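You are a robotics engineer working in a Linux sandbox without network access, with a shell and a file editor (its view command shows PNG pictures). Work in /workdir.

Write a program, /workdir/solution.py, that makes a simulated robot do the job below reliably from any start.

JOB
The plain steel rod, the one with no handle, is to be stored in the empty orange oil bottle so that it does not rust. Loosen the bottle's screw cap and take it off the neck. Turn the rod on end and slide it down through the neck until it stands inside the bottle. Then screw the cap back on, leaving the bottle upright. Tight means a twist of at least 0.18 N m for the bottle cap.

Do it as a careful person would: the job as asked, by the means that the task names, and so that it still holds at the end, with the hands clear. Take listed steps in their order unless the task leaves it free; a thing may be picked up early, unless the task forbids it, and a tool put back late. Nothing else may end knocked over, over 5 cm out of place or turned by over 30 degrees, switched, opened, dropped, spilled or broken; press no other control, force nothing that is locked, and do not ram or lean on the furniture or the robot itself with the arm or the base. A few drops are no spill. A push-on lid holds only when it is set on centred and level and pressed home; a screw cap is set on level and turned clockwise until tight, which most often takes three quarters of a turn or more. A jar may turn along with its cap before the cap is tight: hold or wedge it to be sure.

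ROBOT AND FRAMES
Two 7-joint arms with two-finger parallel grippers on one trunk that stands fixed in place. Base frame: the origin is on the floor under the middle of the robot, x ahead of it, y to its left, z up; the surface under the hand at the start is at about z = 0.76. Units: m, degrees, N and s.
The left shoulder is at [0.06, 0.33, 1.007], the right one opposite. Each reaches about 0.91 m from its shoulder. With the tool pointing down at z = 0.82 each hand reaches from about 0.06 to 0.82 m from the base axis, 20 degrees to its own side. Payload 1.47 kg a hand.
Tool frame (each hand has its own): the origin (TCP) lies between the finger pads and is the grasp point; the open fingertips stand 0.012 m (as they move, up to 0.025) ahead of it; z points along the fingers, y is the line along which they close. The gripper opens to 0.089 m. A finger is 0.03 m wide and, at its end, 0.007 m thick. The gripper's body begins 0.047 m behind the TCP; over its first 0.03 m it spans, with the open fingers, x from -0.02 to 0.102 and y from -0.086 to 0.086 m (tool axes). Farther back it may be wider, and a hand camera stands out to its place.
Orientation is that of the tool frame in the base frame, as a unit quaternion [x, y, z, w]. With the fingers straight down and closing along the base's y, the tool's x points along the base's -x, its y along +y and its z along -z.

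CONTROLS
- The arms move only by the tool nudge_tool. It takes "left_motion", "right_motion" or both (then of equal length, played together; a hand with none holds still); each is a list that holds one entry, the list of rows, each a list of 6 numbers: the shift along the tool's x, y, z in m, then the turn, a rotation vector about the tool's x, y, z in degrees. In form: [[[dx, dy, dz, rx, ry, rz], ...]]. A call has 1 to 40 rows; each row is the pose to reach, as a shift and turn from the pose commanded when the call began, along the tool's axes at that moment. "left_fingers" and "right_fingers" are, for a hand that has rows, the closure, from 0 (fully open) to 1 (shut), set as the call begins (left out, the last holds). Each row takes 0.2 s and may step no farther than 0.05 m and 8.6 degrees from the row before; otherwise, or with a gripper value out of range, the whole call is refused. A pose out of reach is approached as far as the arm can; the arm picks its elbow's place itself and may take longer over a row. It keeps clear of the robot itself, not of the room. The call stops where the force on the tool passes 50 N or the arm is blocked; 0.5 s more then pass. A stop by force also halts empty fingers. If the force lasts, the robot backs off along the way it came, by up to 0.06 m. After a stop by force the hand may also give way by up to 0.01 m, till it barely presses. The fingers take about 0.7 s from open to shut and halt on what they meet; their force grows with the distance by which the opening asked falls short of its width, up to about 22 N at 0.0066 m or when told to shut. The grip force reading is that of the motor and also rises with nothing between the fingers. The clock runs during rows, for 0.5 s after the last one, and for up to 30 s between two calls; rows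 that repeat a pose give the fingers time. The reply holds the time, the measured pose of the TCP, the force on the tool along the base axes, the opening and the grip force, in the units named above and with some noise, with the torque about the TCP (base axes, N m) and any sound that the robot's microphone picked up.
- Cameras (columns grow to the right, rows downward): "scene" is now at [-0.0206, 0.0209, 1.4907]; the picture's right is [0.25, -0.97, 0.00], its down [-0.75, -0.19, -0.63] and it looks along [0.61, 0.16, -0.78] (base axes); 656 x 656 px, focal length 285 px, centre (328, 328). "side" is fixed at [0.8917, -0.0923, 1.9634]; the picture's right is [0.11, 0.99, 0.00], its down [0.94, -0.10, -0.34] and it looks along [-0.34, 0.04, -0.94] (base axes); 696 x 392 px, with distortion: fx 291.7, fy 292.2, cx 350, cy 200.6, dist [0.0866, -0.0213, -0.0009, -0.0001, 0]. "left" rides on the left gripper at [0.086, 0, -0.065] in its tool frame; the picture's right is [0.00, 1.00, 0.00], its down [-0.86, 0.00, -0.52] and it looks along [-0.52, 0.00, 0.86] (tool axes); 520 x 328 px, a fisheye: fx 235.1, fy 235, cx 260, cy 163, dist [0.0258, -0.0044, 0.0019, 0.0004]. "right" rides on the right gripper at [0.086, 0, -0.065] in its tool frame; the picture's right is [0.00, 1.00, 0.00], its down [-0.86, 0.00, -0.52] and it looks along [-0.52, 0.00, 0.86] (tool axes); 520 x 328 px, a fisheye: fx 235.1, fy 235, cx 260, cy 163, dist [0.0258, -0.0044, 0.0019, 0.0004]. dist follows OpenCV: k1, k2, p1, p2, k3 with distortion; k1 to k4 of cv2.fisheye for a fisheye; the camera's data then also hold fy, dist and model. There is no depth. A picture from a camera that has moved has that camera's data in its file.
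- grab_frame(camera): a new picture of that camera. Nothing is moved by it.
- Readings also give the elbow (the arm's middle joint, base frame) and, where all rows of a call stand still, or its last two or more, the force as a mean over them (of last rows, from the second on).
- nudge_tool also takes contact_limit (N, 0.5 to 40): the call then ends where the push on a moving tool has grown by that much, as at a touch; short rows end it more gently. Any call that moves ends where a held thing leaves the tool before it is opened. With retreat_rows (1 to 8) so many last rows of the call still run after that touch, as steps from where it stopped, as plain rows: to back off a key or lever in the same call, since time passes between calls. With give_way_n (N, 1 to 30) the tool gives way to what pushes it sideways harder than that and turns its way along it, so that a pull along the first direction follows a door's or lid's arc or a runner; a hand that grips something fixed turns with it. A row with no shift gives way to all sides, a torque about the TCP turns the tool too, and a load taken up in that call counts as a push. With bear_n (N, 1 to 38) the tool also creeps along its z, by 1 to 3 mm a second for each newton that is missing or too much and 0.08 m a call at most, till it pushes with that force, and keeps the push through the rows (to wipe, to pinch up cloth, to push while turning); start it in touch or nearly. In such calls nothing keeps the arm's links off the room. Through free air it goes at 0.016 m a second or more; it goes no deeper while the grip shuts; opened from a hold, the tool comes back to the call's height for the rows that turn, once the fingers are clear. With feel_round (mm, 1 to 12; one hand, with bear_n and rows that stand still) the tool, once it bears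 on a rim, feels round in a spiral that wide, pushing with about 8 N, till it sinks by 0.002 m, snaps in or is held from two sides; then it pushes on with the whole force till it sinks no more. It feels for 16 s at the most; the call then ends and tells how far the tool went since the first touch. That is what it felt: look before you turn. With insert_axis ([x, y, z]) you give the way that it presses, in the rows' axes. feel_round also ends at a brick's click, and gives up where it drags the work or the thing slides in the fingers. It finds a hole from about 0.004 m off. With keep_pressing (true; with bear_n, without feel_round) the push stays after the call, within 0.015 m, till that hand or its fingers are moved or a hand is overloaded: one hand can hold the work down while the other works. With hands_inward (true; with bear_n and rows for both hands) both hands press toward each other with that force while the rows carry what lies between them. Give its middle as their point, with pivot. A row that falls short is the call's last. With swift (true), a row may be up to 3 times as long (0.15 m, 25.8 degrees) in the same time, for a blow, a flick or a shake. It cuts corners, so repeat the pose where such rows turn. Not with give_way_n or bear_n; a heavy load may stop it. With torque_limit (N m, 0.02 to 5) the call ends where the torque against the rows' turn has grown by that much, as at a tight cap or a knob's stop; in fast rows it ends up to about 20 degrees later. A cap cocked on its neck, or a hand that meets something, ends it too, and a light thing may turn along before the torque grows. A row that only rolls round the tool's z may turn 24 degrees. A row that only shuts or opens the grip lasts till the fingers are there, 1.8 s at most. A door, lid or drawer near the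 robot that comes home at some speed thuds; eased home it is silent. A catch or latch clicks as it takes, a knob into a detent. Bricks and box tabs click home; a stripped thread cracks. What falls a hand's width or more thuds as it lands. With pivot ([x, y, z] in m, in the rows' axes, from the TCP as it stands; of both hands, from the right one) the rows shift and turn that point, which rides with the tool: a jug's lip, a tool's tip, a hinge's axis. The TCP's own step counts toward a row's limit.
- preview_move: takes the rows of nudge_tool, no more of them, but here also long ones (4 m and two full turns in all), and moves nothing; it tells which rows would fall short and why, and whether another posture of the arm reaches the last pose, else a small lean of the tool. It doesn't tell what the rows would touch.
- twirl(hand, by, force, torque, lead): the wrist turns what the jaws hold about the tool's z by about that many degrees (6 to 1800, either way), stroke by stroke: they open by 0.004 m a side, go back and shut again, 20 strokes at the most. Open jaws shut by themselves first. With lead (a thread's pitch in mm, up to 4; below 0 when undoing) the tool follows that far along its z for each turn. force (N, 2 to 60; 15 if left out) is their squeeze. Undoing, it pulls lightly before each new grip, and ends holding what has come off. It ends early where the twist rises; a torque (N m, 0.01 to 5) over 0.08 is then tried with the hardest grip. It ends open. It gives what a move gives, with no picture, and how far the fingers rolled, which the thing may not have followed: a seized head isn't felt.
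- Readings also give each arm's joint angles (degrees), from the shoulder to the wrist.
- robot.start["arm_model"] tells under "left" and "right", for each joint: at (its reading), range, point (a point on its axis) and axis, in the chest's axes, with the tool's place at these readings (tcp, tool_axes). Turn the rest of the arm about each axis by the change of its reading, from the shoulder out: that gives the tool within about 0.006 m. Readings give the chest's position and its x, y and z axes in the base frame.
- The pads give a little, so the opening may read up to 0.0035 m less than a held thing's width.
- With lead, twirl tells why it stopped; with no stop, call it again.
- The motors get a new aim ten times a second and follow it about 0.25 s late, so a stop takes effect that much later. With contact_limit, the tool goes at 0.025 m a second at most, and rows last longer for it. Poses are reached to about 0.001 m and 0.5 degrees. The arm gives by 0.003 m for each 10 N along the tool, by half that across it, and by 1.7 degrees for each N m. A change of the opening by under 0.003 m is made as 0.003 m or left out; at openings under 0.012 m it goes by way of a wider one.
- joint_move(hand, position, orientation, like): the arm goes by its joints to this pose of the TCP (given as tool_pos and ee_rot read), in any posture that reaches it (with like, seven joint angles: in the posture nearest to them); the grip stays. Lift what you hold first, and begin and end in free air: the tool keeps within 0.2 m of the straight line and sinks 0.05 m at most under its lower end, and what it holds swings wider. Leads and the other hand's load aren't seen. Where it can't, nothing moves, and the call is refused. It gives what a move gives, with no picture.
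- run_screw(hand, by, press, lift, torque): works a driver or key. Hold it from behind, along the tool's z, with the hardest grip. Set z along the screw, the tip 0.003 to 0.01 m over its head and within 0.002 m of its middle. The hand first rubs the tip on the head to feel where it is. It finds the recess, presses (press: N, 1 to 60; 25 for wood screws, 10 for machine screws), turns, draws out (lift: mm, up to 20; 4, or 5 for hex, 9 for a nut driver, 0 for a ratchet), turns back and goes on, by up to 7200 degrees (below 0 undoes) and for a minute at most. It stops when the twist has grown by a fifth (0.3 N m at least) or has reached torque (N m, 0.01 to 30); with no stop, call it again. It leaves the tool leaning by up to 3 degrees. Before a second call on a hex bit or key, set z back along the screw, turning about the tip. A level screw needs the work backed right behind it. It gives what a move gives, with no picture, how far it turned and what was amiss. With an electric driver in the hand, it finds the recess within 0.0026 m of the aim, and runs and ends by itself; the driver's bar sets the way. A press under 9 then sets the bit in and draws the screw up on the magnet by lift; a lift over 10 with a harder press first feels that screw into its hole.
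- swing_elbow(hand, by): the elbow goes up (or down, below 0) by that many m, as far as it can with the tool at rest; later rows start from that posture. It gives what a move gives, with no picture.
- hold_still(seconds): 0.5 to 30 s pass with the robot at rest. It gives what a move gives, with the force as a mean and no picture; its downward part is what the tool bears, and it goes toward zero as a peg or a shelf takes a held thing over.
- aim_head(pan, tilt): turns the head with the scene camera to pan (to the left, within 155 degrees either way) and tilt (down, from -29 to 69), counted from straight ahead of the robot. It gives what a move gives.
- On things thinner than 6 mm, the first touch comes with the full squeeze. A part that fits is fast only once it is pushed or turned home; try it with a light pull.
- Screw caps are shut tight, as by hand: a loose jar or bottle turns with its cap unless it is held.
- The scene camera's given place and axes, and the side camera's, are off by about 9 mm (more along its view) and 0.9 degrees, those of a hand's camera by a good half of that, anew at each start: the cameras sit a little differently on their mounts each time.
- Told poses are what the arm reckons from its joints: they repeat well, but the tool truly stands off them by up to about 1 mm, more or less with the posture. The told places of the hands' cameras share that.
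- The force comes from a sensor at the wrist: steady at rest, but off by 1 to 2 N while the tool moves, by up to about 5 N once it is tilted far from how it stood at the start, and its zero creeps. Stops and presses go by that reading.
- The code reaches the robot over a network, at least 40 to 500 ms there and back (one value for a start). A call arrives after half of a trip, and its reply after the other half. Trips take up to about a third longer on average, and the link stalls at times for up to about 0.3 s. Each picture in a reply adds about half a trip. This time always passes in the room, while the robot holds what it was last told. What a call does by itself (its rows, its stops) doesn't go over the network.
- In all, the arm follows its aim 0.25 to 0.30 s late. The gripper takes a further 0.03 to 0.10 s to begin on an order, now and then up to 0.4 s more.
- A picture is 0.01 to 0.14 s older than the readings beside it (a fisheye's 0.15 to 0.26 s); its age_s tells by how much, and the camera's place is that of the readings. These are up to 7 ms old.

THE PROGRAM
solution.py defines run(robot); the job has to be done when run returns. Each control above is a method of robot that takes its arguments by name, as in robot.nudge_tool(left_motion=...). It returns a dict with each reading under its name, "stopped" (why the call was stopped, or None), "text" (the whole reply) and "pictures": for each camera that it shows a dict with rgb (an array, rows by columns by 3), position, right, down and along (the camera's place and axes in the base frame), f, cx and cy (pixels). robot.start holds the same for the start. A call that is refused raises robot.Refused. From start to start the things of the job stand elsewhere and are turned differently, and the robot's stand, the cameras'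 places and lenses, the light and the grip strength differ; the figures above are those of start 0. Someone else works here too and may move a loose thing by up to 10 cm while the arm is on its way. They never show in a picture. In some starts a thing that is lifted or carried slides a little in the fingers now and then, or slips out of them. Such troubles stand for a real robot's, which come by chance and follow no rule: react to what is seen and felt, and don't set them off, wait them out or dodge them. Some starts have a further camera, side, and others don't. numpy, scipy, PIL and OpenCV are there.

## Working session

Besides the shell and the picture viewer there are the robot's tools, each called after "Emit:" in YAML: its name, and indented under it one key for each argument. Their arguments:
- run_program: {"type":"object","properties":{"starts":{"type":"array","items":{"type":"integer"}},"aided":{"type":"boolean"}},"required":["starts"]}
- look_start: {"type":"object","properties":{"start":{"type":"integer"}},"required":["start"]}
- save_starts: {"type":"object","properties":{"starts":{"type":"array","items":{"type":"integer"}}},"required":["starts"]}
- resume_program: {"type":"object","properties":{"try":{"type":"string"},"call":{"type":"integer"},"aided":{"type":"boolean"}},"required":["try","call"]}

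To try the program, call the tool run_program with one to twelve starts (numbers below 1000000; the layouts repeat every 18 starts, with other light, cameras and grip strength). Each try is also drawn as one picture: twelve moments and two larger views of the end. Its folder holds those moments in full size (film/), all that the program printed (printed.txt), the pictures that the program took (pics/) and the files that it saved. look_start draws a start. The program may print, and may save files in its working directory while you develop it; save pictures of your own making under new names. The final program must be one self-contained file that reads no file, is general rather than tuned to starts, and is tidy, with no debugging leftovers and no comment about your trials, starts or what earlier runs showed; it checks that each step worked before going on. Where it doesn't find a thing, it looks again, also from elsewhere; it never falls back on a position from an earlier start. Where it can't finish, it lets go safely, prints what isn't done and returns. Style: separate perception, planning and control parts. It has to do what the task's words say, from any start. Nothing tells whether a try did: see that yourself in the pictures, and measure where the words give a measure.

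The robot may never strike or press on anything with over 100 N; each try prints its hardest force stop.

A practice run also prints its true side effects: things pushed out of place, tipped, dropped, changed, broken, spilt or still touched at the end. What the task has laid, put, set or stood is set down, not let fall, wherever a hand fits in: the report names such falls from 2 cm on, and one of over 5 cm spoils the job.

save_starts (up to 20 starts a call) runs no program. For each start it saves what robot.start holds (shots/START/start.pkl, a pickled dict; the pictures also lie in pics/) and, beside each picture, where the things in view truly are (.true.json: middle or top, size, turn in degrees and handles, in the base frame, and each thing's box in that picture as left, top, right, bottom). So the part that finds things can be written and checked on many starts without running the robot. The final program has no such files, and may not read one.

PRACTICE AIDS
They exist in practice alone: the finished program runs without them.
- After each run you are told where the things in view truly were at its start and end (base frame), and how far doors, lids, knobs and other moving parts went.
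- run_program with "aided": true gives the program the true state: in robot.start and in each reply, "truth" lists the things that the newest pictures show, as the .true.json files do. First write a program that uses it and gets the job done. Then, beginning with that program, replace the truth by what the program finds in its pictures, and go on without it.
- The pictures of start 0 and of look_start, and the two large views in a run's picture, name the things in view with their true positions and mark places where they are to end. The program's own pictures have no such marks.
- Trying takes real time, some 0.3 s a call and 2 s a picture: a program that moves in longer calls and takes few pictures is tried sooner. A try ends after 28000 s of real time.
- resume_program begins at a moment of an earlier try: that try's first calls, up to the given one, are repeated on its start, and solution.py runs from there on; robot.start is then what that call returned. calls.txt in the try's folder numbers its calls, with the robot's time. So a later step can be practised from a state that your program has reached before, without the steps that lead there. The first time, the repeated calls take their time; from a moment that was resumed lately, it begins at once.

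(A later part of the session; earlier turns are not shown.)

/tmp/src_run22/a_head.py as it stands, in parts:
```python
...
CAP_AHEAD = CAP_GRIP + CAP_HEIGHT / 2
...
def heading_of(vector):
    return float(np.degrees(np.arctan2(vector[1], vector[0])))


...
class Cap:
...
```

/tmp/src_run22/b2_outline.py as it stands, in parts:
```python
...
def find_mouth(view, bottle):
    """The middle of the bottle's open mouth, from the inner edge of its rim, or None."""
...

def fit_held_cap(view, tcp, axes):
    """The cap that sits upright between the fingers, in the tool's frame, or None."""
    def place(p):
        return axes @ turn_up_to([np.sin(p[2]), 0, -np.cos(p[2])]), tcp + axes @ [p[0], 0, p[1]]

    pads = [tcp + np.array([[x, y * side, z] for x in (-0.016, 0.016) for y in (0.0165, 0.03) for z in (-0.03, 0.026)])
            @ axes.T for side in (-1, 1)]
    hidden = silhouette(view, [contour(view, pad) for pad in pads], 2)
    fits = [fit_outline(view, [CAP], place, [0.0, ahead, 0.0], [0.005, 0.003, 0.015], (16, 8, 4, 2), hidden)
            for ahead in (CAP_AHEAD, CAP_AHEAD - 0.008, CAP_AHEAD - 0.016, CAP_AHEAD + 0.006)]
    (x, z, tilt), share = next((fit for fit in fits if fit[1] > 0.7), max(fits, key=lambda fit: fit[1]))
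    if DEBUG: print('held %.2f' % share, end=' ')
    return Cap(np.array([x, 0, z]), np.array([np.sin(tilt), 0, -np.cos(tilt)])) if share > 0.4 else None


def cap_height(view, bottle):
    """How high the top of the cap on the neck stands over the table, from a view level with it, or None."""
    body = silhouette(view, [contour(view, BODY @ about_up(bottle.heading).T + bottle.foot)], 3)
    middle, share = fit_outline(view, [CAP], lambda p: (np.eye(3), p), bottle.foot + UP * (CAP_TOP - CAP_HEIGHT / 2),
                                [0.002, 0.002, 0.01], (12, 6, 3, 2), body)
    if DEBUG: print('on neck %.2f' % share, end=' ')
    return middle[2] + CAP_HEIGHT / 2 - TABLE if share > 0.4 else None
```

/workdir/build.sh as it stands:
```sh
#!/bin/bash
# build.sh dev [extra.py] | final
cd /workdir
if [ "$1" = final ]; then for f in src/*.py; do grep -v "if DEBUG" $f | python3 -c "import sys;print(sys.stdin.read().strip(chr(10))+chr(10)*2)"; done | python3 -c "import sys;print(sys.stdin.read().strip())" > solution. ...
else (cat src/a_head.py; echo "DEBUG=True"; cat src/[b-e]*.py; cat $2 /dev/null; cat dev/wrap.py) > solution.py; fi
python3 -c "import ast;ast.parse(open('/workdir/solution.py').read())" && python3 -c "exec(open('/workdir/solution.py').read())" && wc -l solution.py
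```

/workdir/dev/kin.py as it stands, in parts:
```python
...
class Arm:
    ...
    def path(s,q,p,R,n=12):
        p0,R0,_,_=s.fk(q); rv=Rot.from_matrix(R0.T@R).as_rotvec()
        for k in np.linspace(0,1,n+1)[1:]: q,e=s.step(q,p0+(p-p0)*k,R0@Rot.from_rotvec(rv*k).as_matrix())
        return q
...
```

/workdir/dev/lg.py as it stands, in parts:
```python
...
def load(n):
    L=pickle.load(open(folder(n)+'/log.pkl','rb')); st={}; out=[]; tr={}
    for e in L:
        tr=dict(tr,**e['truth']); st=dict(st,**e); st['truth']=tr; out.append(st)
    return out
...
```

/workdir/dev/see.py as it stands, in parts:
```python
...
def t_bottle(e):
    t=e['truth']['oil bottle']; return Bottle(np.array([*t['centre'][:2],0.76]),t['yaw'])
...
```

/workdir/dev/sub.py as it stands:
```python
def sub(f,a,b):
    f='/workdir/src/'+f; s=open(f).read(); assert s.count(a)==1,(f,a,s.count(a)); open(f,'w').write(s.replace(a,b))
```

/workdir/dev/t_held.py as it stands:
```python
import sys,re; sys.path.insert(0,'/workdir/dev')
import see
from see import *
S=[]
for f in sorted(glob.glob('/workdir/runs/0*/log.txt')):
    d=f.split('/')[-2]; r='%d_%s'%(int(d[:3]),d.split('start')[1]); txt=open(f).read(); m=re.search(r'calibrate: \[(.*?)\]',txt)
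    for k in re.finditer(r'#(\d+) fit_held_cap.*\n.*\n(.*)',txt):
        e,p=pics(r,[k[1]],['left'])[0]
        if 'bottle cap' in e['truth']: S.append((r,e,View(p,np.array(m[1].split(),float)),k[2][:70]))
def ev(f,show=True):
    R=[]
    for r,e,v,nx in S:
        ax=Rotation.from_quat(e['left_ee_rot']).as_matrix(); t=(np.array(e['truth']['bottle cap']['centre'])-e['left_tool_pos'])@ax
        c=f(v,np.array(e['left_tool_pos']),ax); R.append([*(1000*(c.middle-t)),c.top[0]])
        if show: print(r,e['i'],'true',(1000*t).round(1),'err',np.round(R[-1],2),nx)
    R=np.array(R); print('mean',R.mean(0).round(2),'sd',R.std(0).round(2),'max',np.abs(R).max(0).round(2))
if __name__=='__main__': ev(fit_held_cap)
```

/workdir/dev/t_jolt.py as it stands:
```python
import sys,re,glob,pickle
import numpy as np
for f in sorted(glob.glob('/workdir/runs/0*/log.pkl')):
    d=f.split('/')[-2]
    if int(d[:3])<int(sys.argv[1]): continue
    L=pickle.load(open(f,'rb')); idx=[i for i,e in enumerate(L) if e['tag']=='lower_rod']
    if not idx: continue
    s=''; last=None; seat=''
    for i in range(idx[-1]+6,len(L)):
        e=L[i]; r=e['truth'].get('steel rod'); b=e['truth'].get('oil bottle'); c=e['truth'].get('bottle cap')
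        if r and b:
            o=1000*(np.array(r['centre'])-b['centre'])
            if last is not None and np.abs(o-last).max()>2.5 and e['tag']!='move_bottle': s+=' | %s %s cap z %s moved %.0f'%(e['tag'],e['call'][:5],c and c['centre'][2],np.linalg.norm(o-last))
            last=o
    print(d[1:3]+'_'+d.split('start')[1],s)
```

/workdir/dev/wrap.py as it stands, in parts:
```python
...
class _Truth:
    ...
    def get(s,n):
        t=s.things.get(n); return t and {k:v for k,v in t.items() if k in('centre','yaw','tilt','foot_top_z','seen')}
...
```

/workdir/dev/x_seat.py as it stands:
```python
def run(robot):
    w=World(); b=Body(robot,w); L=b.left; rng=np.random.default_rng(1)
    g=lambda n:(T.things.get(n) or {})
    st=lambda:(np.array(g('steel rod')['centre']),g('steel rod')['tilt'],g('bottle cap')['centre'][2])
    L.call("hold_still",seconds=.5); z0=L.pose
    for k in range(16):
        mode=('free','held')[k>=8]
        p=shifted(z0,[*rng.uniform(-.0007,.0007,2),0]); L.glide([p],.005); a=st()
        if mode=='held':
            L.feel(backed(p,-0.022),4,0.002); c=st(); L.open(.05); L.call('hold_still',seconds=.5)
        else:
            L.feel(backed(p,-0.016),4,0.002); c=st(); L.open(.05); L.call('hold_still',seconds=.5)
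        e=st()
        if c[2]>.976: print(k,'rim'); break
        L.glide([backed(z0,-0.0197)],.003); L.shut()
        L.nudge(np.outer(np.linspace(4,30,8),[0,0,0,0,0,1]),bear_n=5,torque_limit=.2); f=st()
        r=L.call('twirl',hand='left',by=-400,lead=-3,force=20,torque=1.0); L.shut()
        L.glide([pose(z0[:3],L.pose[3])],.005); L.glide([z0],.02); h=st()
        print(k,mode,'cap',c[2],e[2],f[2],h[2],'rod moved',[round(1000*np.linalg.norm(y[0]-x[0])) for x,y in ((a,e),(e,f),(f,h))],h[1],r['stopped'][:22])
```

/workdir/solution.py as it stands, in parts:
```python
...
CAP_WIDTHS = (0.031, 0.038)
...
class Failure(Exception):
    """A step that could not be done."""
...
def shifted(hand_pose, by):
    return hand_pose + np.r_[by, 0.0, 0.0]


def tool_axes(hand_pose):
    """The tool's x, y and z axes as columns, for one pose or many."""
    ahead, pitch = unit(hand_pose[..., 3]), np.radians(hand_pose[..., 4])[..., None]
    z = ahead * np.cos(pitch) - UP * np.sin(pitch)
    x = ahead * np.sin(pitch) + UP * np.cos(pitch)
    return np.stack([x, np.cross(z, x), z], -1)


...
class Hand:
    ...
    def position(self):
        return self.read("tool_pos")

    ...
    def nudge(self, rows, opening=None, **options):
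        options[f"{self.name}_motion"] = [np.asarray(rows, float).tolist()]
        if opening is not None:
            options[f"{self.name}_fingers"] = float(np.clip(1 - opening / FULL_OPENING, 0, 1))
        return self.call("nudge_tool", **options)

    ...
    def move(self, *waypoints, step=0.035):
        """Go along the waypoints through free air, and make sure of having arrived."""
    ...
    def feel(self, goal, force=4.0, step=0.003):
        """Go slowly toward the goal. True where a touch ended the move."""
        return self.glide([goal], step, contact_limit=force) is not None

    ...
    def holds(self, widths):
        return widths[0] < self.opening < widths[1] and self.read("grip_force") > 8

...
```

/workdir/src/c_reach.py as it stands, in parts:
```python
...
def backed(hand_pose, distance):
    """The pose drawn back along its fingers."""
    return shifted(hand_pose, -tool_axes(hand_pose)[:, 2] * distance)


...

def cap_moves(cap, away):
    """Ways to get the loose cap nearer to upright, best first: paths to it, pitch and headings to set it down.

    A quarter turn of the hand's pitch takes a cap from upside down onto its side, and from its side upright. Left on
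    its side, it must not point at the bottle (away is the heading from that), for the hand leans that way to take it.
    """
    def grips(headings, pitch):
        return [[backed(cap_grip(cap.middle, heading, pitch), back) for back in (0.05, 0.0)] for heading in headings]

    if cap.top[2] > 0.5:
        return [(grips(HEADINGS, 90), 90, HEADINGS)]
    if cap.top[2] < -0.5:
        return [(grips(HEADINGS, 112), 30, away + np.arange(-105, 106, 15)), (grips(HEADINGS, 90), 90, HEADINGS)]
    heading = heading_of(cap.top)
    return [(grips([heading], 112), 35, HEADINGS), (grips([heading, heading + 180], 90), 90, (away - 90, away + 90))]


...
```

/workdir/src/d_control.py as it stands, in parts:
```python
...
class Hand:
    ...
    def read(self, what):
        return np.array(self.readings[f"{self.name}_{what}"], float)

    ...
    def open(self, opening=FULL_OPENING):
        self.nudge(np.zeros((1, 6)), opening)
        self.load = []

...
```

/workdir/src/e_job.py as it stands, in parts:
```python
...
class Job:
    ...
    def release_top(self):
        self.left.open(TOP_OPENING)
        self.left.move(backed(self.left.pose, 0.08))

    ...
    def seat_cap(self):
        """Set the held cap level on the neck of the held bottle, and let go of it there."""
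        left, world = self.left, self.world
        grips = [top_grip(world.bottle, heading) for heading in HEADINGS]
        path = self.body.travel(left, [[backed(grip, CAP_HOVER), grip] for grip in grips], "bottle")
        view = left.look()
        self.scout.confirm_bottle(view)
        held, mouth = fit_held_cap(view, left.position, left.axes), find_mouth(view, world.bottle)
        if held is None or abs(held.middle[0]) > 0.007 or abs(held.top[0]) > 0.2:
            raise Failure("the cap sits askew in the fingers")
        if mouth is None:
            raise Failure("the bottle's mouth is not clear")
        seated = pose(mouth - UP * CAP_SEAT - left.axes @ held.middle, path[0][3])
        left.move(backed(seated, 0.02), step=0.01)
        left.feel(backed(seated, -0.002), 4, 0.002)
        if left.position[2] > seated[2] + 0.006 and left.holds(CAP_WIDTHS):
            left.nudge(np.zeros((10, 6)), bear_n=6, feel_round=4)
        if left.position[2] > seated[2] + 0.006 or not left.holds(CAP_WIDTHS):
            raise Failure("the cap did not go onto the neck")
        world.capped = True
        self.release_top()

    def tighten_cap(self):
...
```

```bash
cd /workdir && python3 - <<'E'
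import pickle,numpy as np
for d in ('020_start11','021_start111'):
    L=pickle.load(open('runs/%s/log.pkl'%d,'rb'))
    for i,e in enumerate(L):
        if e['tag']=='seat_cap' and e['call']=='nudge_tool': print(d,i,e['left_tool_pos'],e['truth'].get('bottle cap',{}).get('centre'),e['truth'].get('steel rod',{}).get('centre'),str(e.get('stopped'))[:20])
E
grep -c FAIL runs/020_start11/log.txt runs/021_start111/log.txt; sed -i "s/r\['stopped'\]\[:22\]/str(r['stopped'])[:22]/" dev/x_seat.py;  ./build.sh dev dev/x_seat.py
```

```text
020_start11 166 [0.3281, 0.0559, 1.0414] [0.328, 0.056, 1.025] [0.328, 0.055, 0.851] None
020_start11 167 [0.3271, 0.0571, 1.0413] [0.327, 0.057, 1.025] [0.328, 0.055, 0.851] None
020_start11 170 [0.3273, 0.0551, 1.0028] [0.327, 0.055, 0.986] [0.328, 0.055, 0.851] None
020_start11 171 [0.3276, 0.0556, 0.9836] [0.327, 0.056, 0.967] [0.328, 0.055, 0.851] stopped in row 17 (l
021_start111 171 [0.4418, 0.1267, 1.0406] [0.441, 0.126, 1.023] [0.439, 0.117, 0.85] None
021_start111 172 [0.4416, 0.1275, 1.0415] [0.441, 0.127, 1.024] [0.439, 0.116, 0.85] None
021_start111 175 [0.4423, 0.1278, 1.005] [0.441, 0.127, 0.988] [0.439, 0.117, 0.85] None
021_start111 176 [0.442, 0.1281, 0.9848] [0.441, 0.127, 0.968] [0.439, 0.117, 0.851] stopped in row 15 (l
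runs/020_start11/log.txt:0
runs/021_start111/log.txt:0
1883 solution.py
```

```bash
cd /workdir && sed -i 's/z0=L.pose$/z0=shifted(L.pose,-0.0008*unit(L.pose[3]))/; s/uniform(-.0007,.0007,2)/uniform(-.0005,.0005,2)/' dev/x_seat.py && ./build.sh dev dev/x_seat.py
```

```text
1883 solution.py
```

Emit:
resume_program:
  try: "021_start111"
  call: 175
  aided: true

```text
start 111: the program ran to its end; ended at 412 s after 16 calls; force stops 0; side effects: bottle orange/cap tipped; bottle orange is still touched; bottle orange/cap is still touched; picture: runs/028_start111/film.png
truly, at the start (base frame, m): oil bottle middle [0.441, 0.128, 0.865], turned 34.0 degrees; steel rod middle [0.318, -0.095, 0.765], turned 90.0 degrees; tool stand middle [0.956, -0.199, 0.786], turned 90.0 degrees; bottle cap middle [0.441, 0.128, 0.964], turned 34.0 degrees; green battery middle [0.58, -0.048, 0.775], turned 95.0 degrees
truly, at the end (base frame, m): oil bottle middle [0.442, 0.128, 0.865], turned 89.0 degrees; steel rod middle [0.438, 0.117, 0.85], turned 82.0 degrees; tool stand middle [0.956, -0.199, 0.786], turned 90.0 degrees; bottle cap middle [0.427, 0.133, 0.969], turned 18.0 degrees; glass fuse middle [0.6, 0.109, 0.763], turned 175.0 degrees; glass fuse middle [0.6, 0.139, 0.763], turned 175.0 degrees; green battery middle [0.58, -0.048, 0.775], turned 95.0 degrees; yellow screwdriver middle [0.65, 0.027, 0.767], turned 102.0 degrees; spirit pad tin middle [0.562, 0.335, 0.769], turned 90.0 degrees; tape roll middle [0.66, 0.285, 0.783], turned 90.0 degrees; fan capacitor middle [0.78, 0.14, 0.769], turned 102.0 degrees; insulating tape middle [0.555, 0.42, 0.769], turned 90.0 degrees; repair ticket middle [0.788, -0.04, 0.761], its own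 corners [[0.814, -0.038, 0.76], [0.775, -0.017, 0.76], [0.762, -0.041, 0.76], [0.801, -0.062, 0.76]], 100% lying open; torch barrel middle [0.795, 0.235, 0.774], turned 138.0 degrees; large spanner middle [0.764, -0.139, 0.769], turned -158.0 degrees; torch lens middle [0.837, 0.13, 0.761], turned 90.0 degrees
truly, parts that move: carton flap turns from 0 (shut) to 150 (open) degrees: -0 at the start, -0 to -0 on the way, -0 at the end
0 free cap 0.972 0.967 0.967 0.983 rod moved [1, 1, 1] 96 it has come off its th
1 rim
```

```bash
cd /workdir && cat > /tmp/t.py <<'E'
import sys; sys.path.insert(0,'/workdir/dev')
from t_held import *
import inspect
src=open('/workdir/src/b2_outline.py').read(); a=src.index('def fit_held_cap'); b=src.index('def cap_height')
T=np.array([(np.array(e['truth']['bottle cap']['centre'])-e['left_tool_pos'])@Rotation.from_quat(e['left_ee_rot']).as_matrix() for r,e,v,nx in S])*1000
print(len(S),'true mean',T.mean(0),'sd',T.std(0)); print(T[:,0].round(1)); print(T[:,2].round(1))
for sp in ('[0.005, 0.003, 0.015]','[0.005, 0.0005, 0.015]','[0.005, 0.0002, 0.005]','[0.005, 0.0001, 0.002]'):
    exec(src[a:b].replace('[0.005, 0.003, 0.015]',sp),globals()); print(sp,end=' '); ev(fit_held_cap,False)
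E
python3 /tmp/t.py
```

```text
32 true mean [ 0.3599 -0.1726 16.1784] sd [0.6105 0.3615 3.1217]
[-0.2 -0.1  0.6  0.2  1.4 -0.5 -0.6 -0.5 -0.   0.2  0.   0.4  0.7  0.4 -0.6  1.4  0.5  0.3  0.8 -0.5 -0.2  0.6  0.2  0.9  0.4  0.7  0.8  0.8 -0.3  1.6  1.4  0.6]
[16.8 17.2 17.5 17.5 17.  17.6  0.8 12.4 16.2 16.8 18.2 16.9 17.6 17.7 16.5 16.9 17.2 17.3 17.5 17.5 17.  16.8 17.1 12.6 16.2 17.2 17.  16.5 12.2 18.3 16.8 16.9]
[0.005, 0.003, 0.015] mean [-0.68  0.17  0.61  0.01] sd [0.78 0.36 0.75 0.02] max [2.   0.88 2.09 0.09]
[0.005, 0.0005, 0.015] mean [-0.62  0.17  0.55  0.  ] sd [0.8  0.36 0.74 0.02] max [1.94 0.88 2.06 0.08]
[0.005, 0.0002, 0.005] mean [-0.59  0.17  0.53  0.  ] sd [0.8  0.36 0.74 0.01] max [1.93 0.88 2.   0.06]
[0.005, 0.0001, 0.002] mean [-0.59  0.17  0.51  0.  ] sd [0.79 0.36 0.76 0.  ] max [1.93 0.88 1.99 0.  ]
```

```bash
cd /workdir && python3 - <<'E'
import sys; sys.path.insert(0,'dev')
from sub import sub
sub('b2_outline.py','''    return Cap(np.array([x, 0, z]), np.array([np.sin(tilt), 0, -np.cos(tilt)])) if share > 0.4 else None
''','''    if abs(z - CAP_AHEAD) < 0.0025:     # it has not slid, and the grip tells its depth better than its outline does
        camera = (view.position - tcp) @ axes
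        x, z = x + (x - camera[0]) * (CAP_AHEAD - z) / (z - camera[2]), CAP_AHEAD
    return Cap(np.array([x, 0, z]), np.array([np.sin(tilt), 0, -np.cos(tilt)])) if share > 0.4 else None
''')
E
python3 dev/t_held.py | cut -c1-125 | sed 's/feel left//'
```

```text
15_0 283 true [-0.2  0.2 16.8] err [ 1.66 -0.19 -0.    0.01] [572]       True short by [-0.2 -0.5 14.3] [ 0.3  0.2 -
15_2 199 true [-0.1  0.6 17.2] err [ 0.75 -0.56 -0.4  -0.01] [453]       True short by [-0.1 -0.4  1.7] [ 0.1 -0.4  
16_5 183 true [ 0.6 -0.5 17.5] err [ 1.37  0.52 -0.7   0.  ] [424]       True short by [-0.  -0.7  2.3] [ 1.2  0.8 -
16_6 168 true [ 0.2  0.  17.5] err [ 1.46 -0.03 -0.7   0.  ] [419]       True short by [ 0.5 -0.4 13.9] [0.  0.7 0. 
19_10 172 true [ 1.4  0.1 17. ] err [ 0.49 -0.15 -0.21  0.01] [386]       True short by [ 0.2 -0.8 14.3] [ 0.9 -0.3 
19_8 228 true [-0.5 -0.9 17.6] err [ 1.54  0.88 -0.8  -0.  ] [500]       True short by [-0.2 -0.3  2.4] [ 0.7 -0.4 -
19_9 160 true [-0.6  0.3  0.8] err [-1.83 -0.3   1.39  0.06] [388] FAIL in seat_cap the cap sits askew in the fingers | cap {
19_9 253 true [-0.5  0.2 12.4] err [-0.67 -0.22  1.6   0.01] [568]       True short by [-0.1 -0.2 10.1] [-0.3  0.3  
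20_11 169 true [-0.   0.1 16.2] err [-0.89 -0.07  0.6   0.01] [354]       True short by [0.  0.2 2.4] [ 0.1 -0.2  0.
20_12 168 true [ 0.2 -0.4 16.8] err [-0.75  0.37  0.    0.  ] [345]       True short by [ 0.2 -0.3 14. ] [0.  0.  0.
20_13 152 true [ 0.  -0.3 18.2] err [ 0.89  0.31 -1.4  -0.  ] [322]       True short by [0.5 0.  1.8] [ 0.   0.  -0.
20_14 168 true [ 0.4  0.  16.9] err [ 0.16 -0.01 -0.1  -0.01] [351]       False short by [-0.1 -0.2 -0.3] [1.  0.5 0
20_15 263 true [ 0.7  0.1 17.6] err [ 0.34 -0.06 -0.8   0.  ] [597] FAIL in seat_cap the cap sits askew in the fingers | cap 
20_15 312 true [ 0.4  0.4 17.7] err [ 1.05 -0.37 -0.9   0.09] [705]       True short by [-0.3  0.2  2.2] [ 0.9 -0.5 
20_16 158 true [-0.6 -0.4 16.5] err [ 1.04  0.41  0.3  -0.  ] [349]       True short by [ 0.4  0.  13.9] [-0.5 -0.2 
20_17 311 true [ 1.4 -0.7 16.9] err [ 0.23  0.71 -0.1  -0.  ] [710]       True short by [0.3 0.1 1.6] [0.  0.1 1.1]
21_108 178 true [ 0.5 -0.3 17.2] err [ 0.58  0.26 -0.4  -0.  ] [397]       True short by [ 0.5 -0.2 14.1] [ 0.1  0.6
21_110 170 true [ 0.3 -0.1 17.3] err [ 0.31  0.13 -0.5  -0.  ] [399]       True short by [ 0.2 -0.5 14.7] [-0.1 -0.2
21_111 174 true [ 0.8 -0.3 17.5] err [ 0.75  0.27 -0.7  -0.  ] [378]       True short by [0.2 0.3 1.7] [ 0.3  0.7 -2
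21_112 182 true [-0.5  0.1 17.5] err [ 0.27 -0.08 -0.7   0.  ] [412]       True short by [ 0.5 -0.3 14.3] [ 0.7 -0.1
21_115 156 true [-0.2 -0.2 17. ] err [-0.17  0.18 -0.2  -0.02] [339]       True short by [-0.1 -0.4 15.7] [ 0.3 -0.2
21_133 226 true [ 0.6 -0.2 16.8] err [-1.48  0.23  0.   -0.  ] [468]       True short by [ 0.5 -0.3  2.1] [ 0.2 -0.4
22_112 157 true [ 0.2 -0.4 17.1] err [ 0.46  0.38 -0.3   0.  ] [368]       True short by [ 0.2 -0.2 13.4] [ 0.7 -0.4
22_114 341 true [ 0.9 -0.4 12.6] err [-0.97  0.37  0.02 -0.01] [762]       False short by [0.2 0.  1.8] [0.7 0.  3.1
22_116 164 true [ 0.4 -0.1 16.2] err [-0.86  0.09  0.6   0.01] [359]       False short by [-0.  -0.1 -1. ] [-0.4 -0.
22_117 157 true [ 0.7 -0.8 17.2] err [ 0.79  0.77 -0.4  -0.01] [398]       True short by [ 0.1 -0.4 14.3] [ 0.3 -0.4
23_113 231 true [ 0.8 -0.2 17. ] err [ 0.35  0.23 -0.2   0.01] [593]       True short by [ 0.2 -0.6 14.7] [ 0.  -0.3
23_114 235 true [ 0.8  0.4 16.5] err [-0.56 -0.44  0.3  -0.  ] [525]       True short by [ 0.7 -0.2 15.2] [-0.1  0.3
23_130 169 true [-0.3 -0.2 12.2] err [-1.1   0.25  1.48  0.  ] [393]       True short by [ 0.  -0.5 14.6] [0.2 0.2 0
23_133 168 true [ 1.6 -0.7 18.3] err [-0.4   0.71 -1.5  -0.01] [354]       False short by [ 0.7 -0.3  1.8] [ 0.9 -0.
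23_15 196 true [ 1.4 -0.1 16.8] err [0.07 0.14 0.   0.07] [450]       True short by [ 0.3 -0.6  2.3] [ 0.6 -0.6  0. 
23_17 551 true [ 0.6 -0.8 16.9] err [-0.4   0.75 -0.1   0.  ] [1198]       False short by [-0.3  0.2  1.7] [-0.1  1.
mean [ 0.14  0.17 -0.15  0.01] sd [0.89 0.36 0.71 0.02] max [1.83 0.88 1.6  0.09]
```

```bash
cd /workdir && cat > /tmp/t.py <<'E'
import sys; sys.path.insert(0,'/workdir/dev')
from t_held import *
R=[]
for r,e,v,nx in S:
    L=load(r); i=e['i']; ax=Rotation.from_quat(e['left_ee_rot']).as_matrix(); tcp=np.array(e['left_tool_pos'])
    if 'FAIL' in nx or L[i+2]['tag']!='seat_cap': continue
    B=t_bottle(e); m=find_mouth(v,B); c=fit_held_cap(v,tcp,ax)
    seq=[k for k in range(i+1,i+5) if L[k]['tag']=='seat_cap']; spiral='short by' in nx and float(nx.split('[')[2].split(']')[0].split()[2])>6 if ']' in nx[8:] else None
    fin=np.array(L[seq[-1]]['left_tool_pos']); first=np.array(L[i+2]['left_tool_pos'])
    tr=(np.array(e['truth']['bottle cap']['centre'])-tcp)@ax
    R.append([*(1000*(fin-m)@ax)[:2],*(1000*(first-m)@ax)[:2],1000*c.middle[0],1000*tr[0],*(1000*(m-B.foot)@ax)[:2],spiral,heading_of(ax[:,0])]); print('%-7s'%r,np.round(R[-1],1))
R=np.array(R,float); print(R.mean(0).round(2),R.std(0).round(2))
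E
echo "final-mouth(x,y) first-mouth(x,y) est_x true_x mouth_err(x,y) spiral heading"; python3 /tmp/t.py
```

```text
final-mouth(x,y) first-mouth(x,y) est_x true_x mouth_err(x,y) spiral heading
15_0    [  -0.6   -1.     0.6   -0.4    1.4   -0.2   -0.4    0.7    1.  -149.8]
15_2    [  0.   -0.4   0.   -0.4   0.7  -0.1   1.2   0.6   0.  149.9]
16_5    [-1.2  0.6 -1.2  0.6  2.   0.6 -0.9  0.1  0.  29.8]
16_6    [ -1.5  -1.8   0.6  -0.5   1.7   0.2   0.1   0.6   1.  -89.9]
19_10   [  -1.4    0.1    0.6   -0.6    1.9    1.4    0.4    0.7    1.  -120. ]
19_8    [-1.1  0.1 -1.1  0.1  1.  -0.5  1.2  0.8  0.  30. ]
19_9    [  -0.1   -0.2    1.6   -0.2   -1.2   -0.5    0.6   -0.3    1.  -179.8]
20_11   [ 0.1 -0.3  0.1 -0.3 -0.9 -0.  -0.9  1.1  0.   0.1]
20_12   [  0.5  -0.3   2.2  -0.   -0.6   0.2  -1.7   1.    1.  -89.8]
20_13   [   0.4   -0.4    0.6   -0.     0.9    0.     1.1    0.5    0.  -120.3]
20_14   [  -0.    -0.1   -0.    -0.1    0.5    0.4    1.5    0.9    0.  -150.1]
20_15   [-1.  -0.2 -1.  -0.2  1.4  0.4 -0.1 -0.7  0.   0. ]
20_16   [  -0.8   -0.2    0.7   -0.2    0.4   -0.6    0.4    1.     1.  -150.3]
20_17   [ -0.2  -0.3  -0.2  -0.3   1.6   1.4   0.    0.7   0.  -30.1]
21_108  [  -0.3    0.1    0.2   -0.5    1.1    0.5   -0.7    0.2    1.  -119.8]
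21_110  [  -0.3   -0.3    0.6   -0.5    0.6    0.3    0.8    0.3    1.  -149.7]
21_111  [  -0.5    0.2   -0.5    0.2    1.6    0.8   -0.     1.7    0.  -150.5]
21_112  [  0.4  -0.6   2.1  -0.5  -0.3  -0.5   1.3   0.2   1.  -90. ]
21_115  [ -0.3   2.3   0.3   0.3  -0.4  -0.2   0.9   0.6   1.  -59.8]
21_133  [   0.3   -0.3    0.3   -0.3   -0.8    0.6   -0.9    1.1    0.  -179.9]
22_112  [ -0.6  -0.5   1.9  -0.2   0.7   0.2  -0.8  -0.5   1.  -89.8]
22_114  [  -0.1   -0.1   -0.1   -0.1   -0.1    0.9    0.7    0.5    0.  -149.8]
22_116  [ 0.1  0.1  0.1  0.1 -0.5  0.4  0.2  0.1  0.  59.9]
22_117  [  -0.5   -0.8    0.7   -0.3    1.4    0.7    0.4    0.     1.  -120. ]
23_113  [  -1.     0.2    0.7   -0.5    1.2    0.8    1.7   -0.9    1.  -119.8]
23_114  [-0.9  0.7  0.7  0.5  0.3  0.8  0.2 -1.2  1.  30.1]
23_130  [ -0.1  -0.7   1.8  -0.1  -1.4  -0.3  -0.1  -0.6   1.  -90. ]
23_133  [  -0.2   -0.6   -0.2   -0.6    1.2    1.6   -0.9    0.9    0.  -150.1]
23_15   [-1.   0.5 -1.   0.5  1.5  1.4 -0.7  0.9  0.  -0.3]
23_17   [ -0.3   0.1  -0.3   0.1   0.2   0.6   0.1   0.3   0.  -60.1]
[ -0.4   -0.14   0.36  -0.15   0.58   0.38   0.16   0.37   0.5  -77.01] [ 0.54  0.66  0.89  0.33  0.95  0.6   0.83  0.66  0.5  80.34]
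```

```bash
cd /workdir && python3 - <<'E'
import sys; sys.path.insert(0,'dev')
from sub import sub
sub('b2_outline.py','''    if abs(z - CAP_AHEAD) < 0.0025:     # it has not slid, and the grip tells its depth better than its outline does
        camera = (view.position - tcp) @ axes
        x, z = x + (x - camera[0]) * (CAP_AHEAD - z) / (z - camera[2]), CAP_AHEAD
''','''    if abs(z - CAP_AHEAD) < 0.0025:     # it has not slid, and the grip tells its depth better than its outline does
        camera = (view.position - tcp) @ axes
        x, z = x + (x - camera[0]) * (CAP_AHEAD - z) / (z - camera[2]), CAP_AHEAD
    x -= np.clip(x, -0.002, 0.002) / 2  # it was gripped in the middle, so a small offset is half put down to noise
''')
sub('e_job.py','''        left.move(backed(seated, 0.02), step=0.01)
        left.feel(backed(seated, -0.002), 4, 0.002)
        if left.position[2] > seated[2] + 0.006 and left.holds(CAP_WIDTHS):
            left.nudge(np.zeros((10, 6)), bear_n=6, feel_round=4)
        if left.position[2] > seated[2] + 0.006 or not left.holds(CAP_WIDTHS):
            raise Failure("the cap did not go onto the neck")
        world.capped = True
        self.release_top()
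''','''        for spot in seat_search(seated):
            left.move(backed(spot, 0.019), step=0.01)
            left.feel(backed(spot, 0.005), 2.5, 0.0015)
            if not left.holds(CAP_WIDTHS):
                raise Failure("the cap has slipped out of the fingers")
            if left.position[2] < seated[2] + 0.008:
                world.capped = True
                self.release_top()
                return
        raise Failure("the cap did not go onto the neck")
''')
sub('e_job.py','''"""Set the held cap level on the neck of the held bottle, and let go of it there."""''','''"""Slip the held cap over the neck of the held bottle, and let it settle on its thread without a jolt."""''')
sub('c_reach.py','''def cap_moves(''','''def seat_search(seated):
    """Poses at which to try the cap on the neck: as aimed, and then ever farther off."""
    steps = [(0, 0), (-1, 0), (1, 0), (0, -1), (0, 1), (-1, -1), (-1, 1), (1, -1), (1, 1), (-2, 0), (2, 0), (-3, 0)]
    return [shifted(seated, tool_axes(seated)[:, :2] @ step * 0.0013) for step in steps]


def cap_moves(''')
E
./build.sh final;  awk 'length>120{print NR": "length}' solution.py; ./build.sh dev
```

```text
1779 solution.py
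1876 solution.py
```

Emit:
run_program:
  starts: [216,218,219,220,221,222,224,225]
  aided: true

```text
start 216: the program ran to its end; ended at 753 s after 330 calls; force stops 0; side effects: none; picture: runs/029_start216/film.png
truly, at the start (base frame, m): oil bottle middle [0.308, 0.209, 0.865], turned -113.0 degrees; steel rod middle [0.388, -0.064, 0.765], turned -17.0 degrees; bottle orange top [0.308, 0.209, 0.764], turned -113.0 degrees; tool stand middle [0.956, -0.249, 0.786], turned 90.0 degrees; bottle cap middle [0.308, 0.209, 0.964], turned -113.0 degrees; black meter lead middle [0.649, -0.316, 0.773]; red meter lead middle [0.67, -0.385, 0.773]; green battery middle [0.58, -0.099, 0.775], turned 95.0 degrees; insulating tape middle [0.555, 0.37, 0.769], turned 90.0 degrees; spirit pad tin middle [0.562, 0.285, 0.769], turned 90.0 degrees
truly, at the end (base frame, m): oil bottle middle [0.307, 0.207, 0.865], turned -114.0 degrees; steel rod middle [0.3, 0.199, 0.85], turned 53.0 degrees; tool stand middle [0.956, -0.249, 0.786], turned 90.0 degrees; bottle cap middle [0.307, 0.207, 0.964], turned 37.0 degrees; insulating tape middle [0.555, 0.37, 0.769], turned 90.0 degrees; spirit pad tin middle [0.562, 0.285, 0.769], turned 90.0 degrees; black meter lead middle [0.649, -0.316, 0.773]; red meter lead middle [0.67, -0.385, 0.773]; fan rotor middle [0.696, 0.456, 0.777], turned 155.0 degrees
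truly, parts that move: iron mains switch turns from -12 (shut) to 12 (open) degrees: -12 at the start, -12 to -12 on the way, -12 at the end; carton flap turns from 0 (shut) to 150 (open) degrees: -0 at the start, -0 to -0 on the way, -0 at the end
While trying to take the cap off: the cap did not come away.
While trying to take the cap off: what the left hand held has slipped out.
While trying to put the rod in: what the right hand held has slipped out.
The rod is in the bottle, and the cap is tight.

start 218: the program ran to its end; ended at 499 s after 223 calls; force stops 0; side effects: none; picture: runs/029_start218/film.png
truly, at the start (base frame, m): oil bottle middle [0.389, 0.083, 0.865], turned 49.0 degrees; steel rod middle [0.288, -0.057, 0.765], turned 177.0 degrees; tool stand middle [0.907, -0.299, 0.786], turned 90.0 degrees; bottle cap middle [0.389, 0.083, 0.964], turned 49.0 degrees; spirit pad tin middle [0.512, 0.235, 0.769], turned 90.0 degrees; insulating tape middle [0.505, 0.32, 0.769], turned 90.0 degrees; tape roll middle [0.61, 0.185, 0.783], turned 90.0 degrees; glass fuse middle [0.55, 0.039, 0.763], turned 175.0 degrees; fan rotor middle [0.646, 0.406, 0.777], turned 155.0 degrees
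truly, at the end (base frame, m): oil bottle middle [0.389, 0.084, 0.865], turned 48.0 degrees; steel rod middle [0.394, 0.096, 0.85], turned -116.0 degrees; tool stand middle [0.907, -0.299, 0.786], turned 90.0 degrees; insulating tape middle [0.505, 0.32, 0.769], turned 90.0 degrees; bottle cap middle [0.389, 0.084, 0.964], turned 98.0 degrees; black meter lead middle [0.599, -0.366, 0.773]; spirit pad tin middle [0.512, 0.235, 0.769], turned 90.0 degrees; red meter lead middle [0.62, -0.435, 0.773]; fan rotor middle [0.646, 0.406, 0.777], turned 155.0 degrees; black meter plug middle [0.704, -0.404, 0.807], turned -72.0 degrees; red meter plug middle [0.712, -0.429, 0.807], turned -72.0 degrees; green battery middle [0.53, -0.148, 0.775], turned 95.0 degrees; tape roll middle [0.61, 0.185, 0.783], turned 90.0 degrees
truly, parts that move: iron mains switch turns from -12 (shut) to 12 (open) degrees: -12 at the start, -12 to -12 on the way, -12 at the end; meter power key slides from 0 (shut) to 2 (open) mm: -0 at the start, -0 to -0 on the way, -0 at the end
The rod is in the bottle, and the cap is tight.

start 219: the program ran to its end; ended at 880 s after 413 calls; force stops 0; side effects: none; picture: runs/029_start219/film.png
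truly, at the start (base frame, m): oil bottle middle [0.441, 0.128, 0.865], turned 34.0 degrees; steel rod middle [0.318, -0.095, 0.765], turned 90.0 degrees; tool stand middle [0.956, -0.199, 0.786], turned 90.0 degrees; bottle cap middle [0.441, 0.128, 0.964], turned 34.0 degrees
truly, at the end (base frame, m): oil bottle middle [0.439, 0.128, 0.865], turned 31.0 degrees; steel rod middle [0.431, 0.121, 0.85], turned 50.0 degrees; tool stand middle [0.956, -0.199, 0.786], turned 90.0 degrees; bottle cap middle [0.439, 0.128, 0.964], turned 50.0 degrees; insulating tape middle [0.555, 0.42, 0.769], turned 90.0 degrees; spirit pad tin middle [0.562, 0.335, 0.769], turned 90.0 degrees; tape roll middle [0.66, 0.285, 0.783], turned 90.0 degrees; red meter lead middle [0.67, -0.335, 0.773]; black meter lead middle [0.649, -0.266, 0.773]
truly, parts that move: carton flap turns from 0 (shut) to 150 (open) degrees: -0 at the start, -0 to -0 on the way, -0 at the end; plus contact spring slides from 0 (shut) to 3 (open) mm: -0 at the start, -0 to -0 on the way, -0 at the end
While trying to put the rod in: what the right hand held has slipped out.
While trying to put the rod in: what the right hand held has slipped out.
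While trying to put the rod in: what the right hand held has slipped out.
While trying to put the rod in: what the right hand held has slipped out.
While trying to put the rod in: what the right hand held has slipped out.
The rod is in the bottle, and the cap is tight.

start 220: the program ran to its end; ended at 455 s after 205 calls; force stops 0; side effects: none; picture: runs/029_start220/film.png
truly, at the start (base frame, m): oil bottle middle [0.349, -0.047, 0.865], turned -39.0 degrees; steel rod middle [0.415, -0.272, 0.765], turned 1.0 degrees; tool stand middle [0.956, -0.199, 0.786], turned 90.0 degrees; bottle cap middle [0.349, -0.047, 0.964], turned -39.0 degrees; green battery middle [0.58, -0.048, 0.775], turned 95.0 degrees; glass fuse middle [0.6, 0.109, 0.763], turned 175.0 degrees; glass fuse middle [0.6, 0.139, 0.763], turned 175.0 degrees; yellow screwdriver middle [0.65, 0.027, 0.767], turned 102.0 degrees
truly, at the end (base frame, m): oil bottle middle [0.349, -0.047, 0.865], turned -39.0 degrees; steel rod middle [0.356, -0.056, 0.85], turned 124.0 degrees; tool stand middle [0.956, -0.199, 0.786], turned 90.0 degrees; insulating tape middle [0.555, 0.42, 0.769], turned 90.0 degrees; spirit pad tin middle [0.562, 0.335, 0.769], turned 90.0 degrees; bottle cap middle [0.349, -0.047, 0.964], turned -70.0 degrees; tape roll middle [0.66, 0.285, 0.783], turned 90.0 degrees; red meter lead middle [0.67, -0.335, 0.773]; black meter lead middle [0.649, -0.266, 0.773]
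truly, parts that move: carton flap turns from 0 (shut) to 150 (open) degrees: -0 at the start, -0 to -0 on the way, -0 at the end
The rod is in the bottle, and the cap is tight.

start 221: the program ran to its end; ended at 469 s after 195 calls; force stops 0; side effects: none; picture: runs/029_start221/film.png
truly, at the start (base frame, m): oil bottle middle [0.441, 0.265, 0.865], turned -96.0 degrees; steel rod middle [0.344, -0.287, 0.765], turned -149.0 degrees; tool stand middle [0.956, -0.249, 0.786], turned 90.0 degrees; bottle cap middle [0.441, 0.265, 0.964], turned -96.0 degrees
truly, at the end (base frame, m): oil bottle middle [0.443, 0.266, 0.865], turned -97.0 degrees; steel rod middle [0.442, 0.279, 0.85], turned -81.0 degrees; tool stand middle [0.956, -0.249, 0.786], turned 90.0 degrees; bottle cap middle [0.443, 0.266, 0.964], turned -11.0 degrees; insulating tape middle [0.555, 0.37, 0.769], turned 90.0 degrees; black meter lead middle [0.649, -0.316, 0.773]; red meter lead middle [0.67, -0.385, 0.773]; spirit pad tin middle [0.562, 0.285, 0.769], turned 90.0 degrees; fan rotor middle [0.696, 0.456, 0.777], turned 155.0 degrees
truly, parts that move: iron mains switch turns from -12 (shut) to 12 (open) degrees: -12 at the start, -12 to -12 on the way, -12 at the end; carton flap turns from 0 (shut) to 150 (open) degrees: -0 at the start, -0 to -0 on the way, -0 at the end
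The rod is in the bottle, and the cap is tight.

start 222: the program ran to its end; ended at 508 s after 225 calls; force stops 0; side effects: none; picture: runs/029_start222/film.png
truly, at the start (base frame, m): oil bottle middle [0.473, -0.034, 0.865], turned -1.0 degrees; steel rod middle [0.388, -0.257, 0.765], turned 107.0 degrees; tool stand middle [1.006, -0.199, 0.786], turned 90.0 degrees; bottle cap middle [0.473, -0.034, 0.964], turned -1.0 degrees
truly, at the end (base frame, m): oil bottle middle [0.473, -0.033, 0.865], turned -1.0 degrees; steel rod middle [0.485, -0.031, 0.85], turned -177.0 degrees; tool stand middle [1.006, -0.199, 0.786], turned 90.0 degrees; insulating tape middle [0.605, 0.42, 0.769], turned 90.0 degrees; spirit pad tin middle [0.612, 0.335, 0.769], turned 90.0 degrees; bottle cap middle [0.473, -0.033, 0.964], turned -178.0 degrees
The rod is in the bottle, and the cap is tight.

start 224: the program ran to its end; ended at 815 s after 322 calls; force stops 0; side effects: none; picture: runs/029_start224/film.png
truly, at the start (base frame, m): oil bottle middle [0.285, -0.048, 0.865], turned -158.0 degrees; steel rod middle [0.4, -0.379, 0.765], turned -118.0 degrees; tool stand middle [0.906, -0.299, 0.786], turned 90.0 degrees; bottle cap middle [0.285, -0.048, 0.964], turned -158.0 degrees; green battery middle [0.53, -0.149, 0.775], turned 95.0 degrees; glass fuse middle [0.55, 0.038, 0.763], turned 175.0 degrees; yellow screwdriver middle [0.6, -0.074, 0.767], turned 102.0 degrees; spirit pad tin middle [0.512, 0.235, 0.769], turned 90.0 degrees; tape roll middle [0.61, 0.185, 0.783], turned 90.0 degrees
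truly, at the end (base frame, m): oil bottle middle [0.287, -0.046, 0.865], turned -157.0 degrees; steel rod middle [0.296, -0.038, 0.85], turned -141.0 degrees; tool stand middle [0.906, -0.299, 0.786], turned 90.0 degrees; insulating tape middle [0.505, 0.32, 0.769], turned 90.0 degrees; black meter lead middle [0.599, -0.366, 0.773]; spirit pad tin middle [0.512, 0.235, 0.769], turned 90.0 degrees; red meter lead middle [0.62, -0.435, 0.773]; bottle cap middle [0.287, -0.046, 0.964], turned -9.0 degrees; fan rotor middle [0.646, 0.406, 0.777], turned 155.0 degrees; black meter plug middle [0.704, -0.404, 0.807], turned -72.0 degrees; red meter plug middle [0.712, -0.429, 0.807], turned -72.0 degrees; green battery middle [0.53, -0.149, 0.775], turned 95.0 degrees; iron mains switch middle [0.655, 0.602, 0.794], turned to -12.0 degrees (shut -12.0, open 12.0)
truly, parts that move: iron mains switch turns from -12 (shut) to 12 (open) degrees: -12 at the start, -12 to -12 on the way, -12 at the end; meter power key slides from 0 (shut) to 2 (open) mm: -0 at the start, -0 to -0 on the way, -0 at the end
While trying to put the rod in: what the right hand held has slipped out.
While trying to put the rod in: what the right hand held has slipped out.
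The rod is in the bottle, and the cap is tight.

start 225: the program ran to its end; ended at 639 s after 283 calls; force stops 0; side effects: none; picture: runs/029_start225/film.png
truly, at the start (base frame, m): oil bottle middle [0.319, 0.222, 0.865], turned -73.0 degrees; steel rod middle [0.412, -0.057, 0.765], turned 68.0 degrees; bottle orange top [0.319, 0.222, 0.764], turned -73.0 degrees; tool stand middle [1.029, -0.232, 0.786], turned 56.0 degrees; bottle cap middle [0.319, 0.222, 0.964], turned -73.0 degrees; black meter lead middle [0.649, -0.316, 0.773]; red meter lead middle [0.67, -0.385, 0.773]; hob lid middle [0.742, -0.314, 0.77], turned 113.0 degrees; black probe middle [0.757, -0.247, 0.771], turned 24.0 degrees; red probe middle [0.757, -0.22, 0.771], turned 24.0 degrees; green battery middle [0.58, -0.099, 0.775], turned 95.0 degrees; multimeter middle [0.802, -0.352, 0.783], turned -72.0 degrees; small spanner middle [0.788, -0.279, 0.767], turned -155.0 degrees; large spanner middle [0.764, -0.19, 0.769], turned -158.0 degrees; carton flap middle [0.753, -0.611, 0.829], turned to -0.0 degrees (shut 0.0, open 150.0); yellow screwdriver middle [0.65, -0.024, 0.767], turned 102.0 degrees
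truly, at the end (base frame, m): oil bottle middle [0.319, 0.222, 0.865], turned -73.0 degrees; steel rod middle [0.319, 0.223, 0.85], turned -102.0 degrees; tool stand middle [1.029, -0.232, 0.786], turned 56.0 degrees; bottle cap middle [0.319, 0.222, 0.964], turned 16.0 degrees; insulating tape middle [0.555, 0.37, 0.769], turned 90.0 degrees; spirit pad tin middle [0.562, 0.285, 0.769], turned 90.0 degrees; black meter lead middle [0.649, -0.316, 0.773]; red meter lead middle [0.67, -0.385, 0.773]; fan rotor middle [0.696, 0.456, 0.777], turned 155.0 degrees
truly, parts that move: carton flap turns from 0 (shut) to 150 (open) degrees: -0 at the start, -0 to -0 on the way, -0 at the end; iron mains switch turns from -12 (shut) to 12 (open) degrees: -12 at the start, -12 to -12 on the way, -12 at the end
While trying to put the rod in: what the right hand held has slipped out.
While trying to put the rod in: what the right hand held has slipped out.
The rod is in the bottle, and the cap is tight.
```

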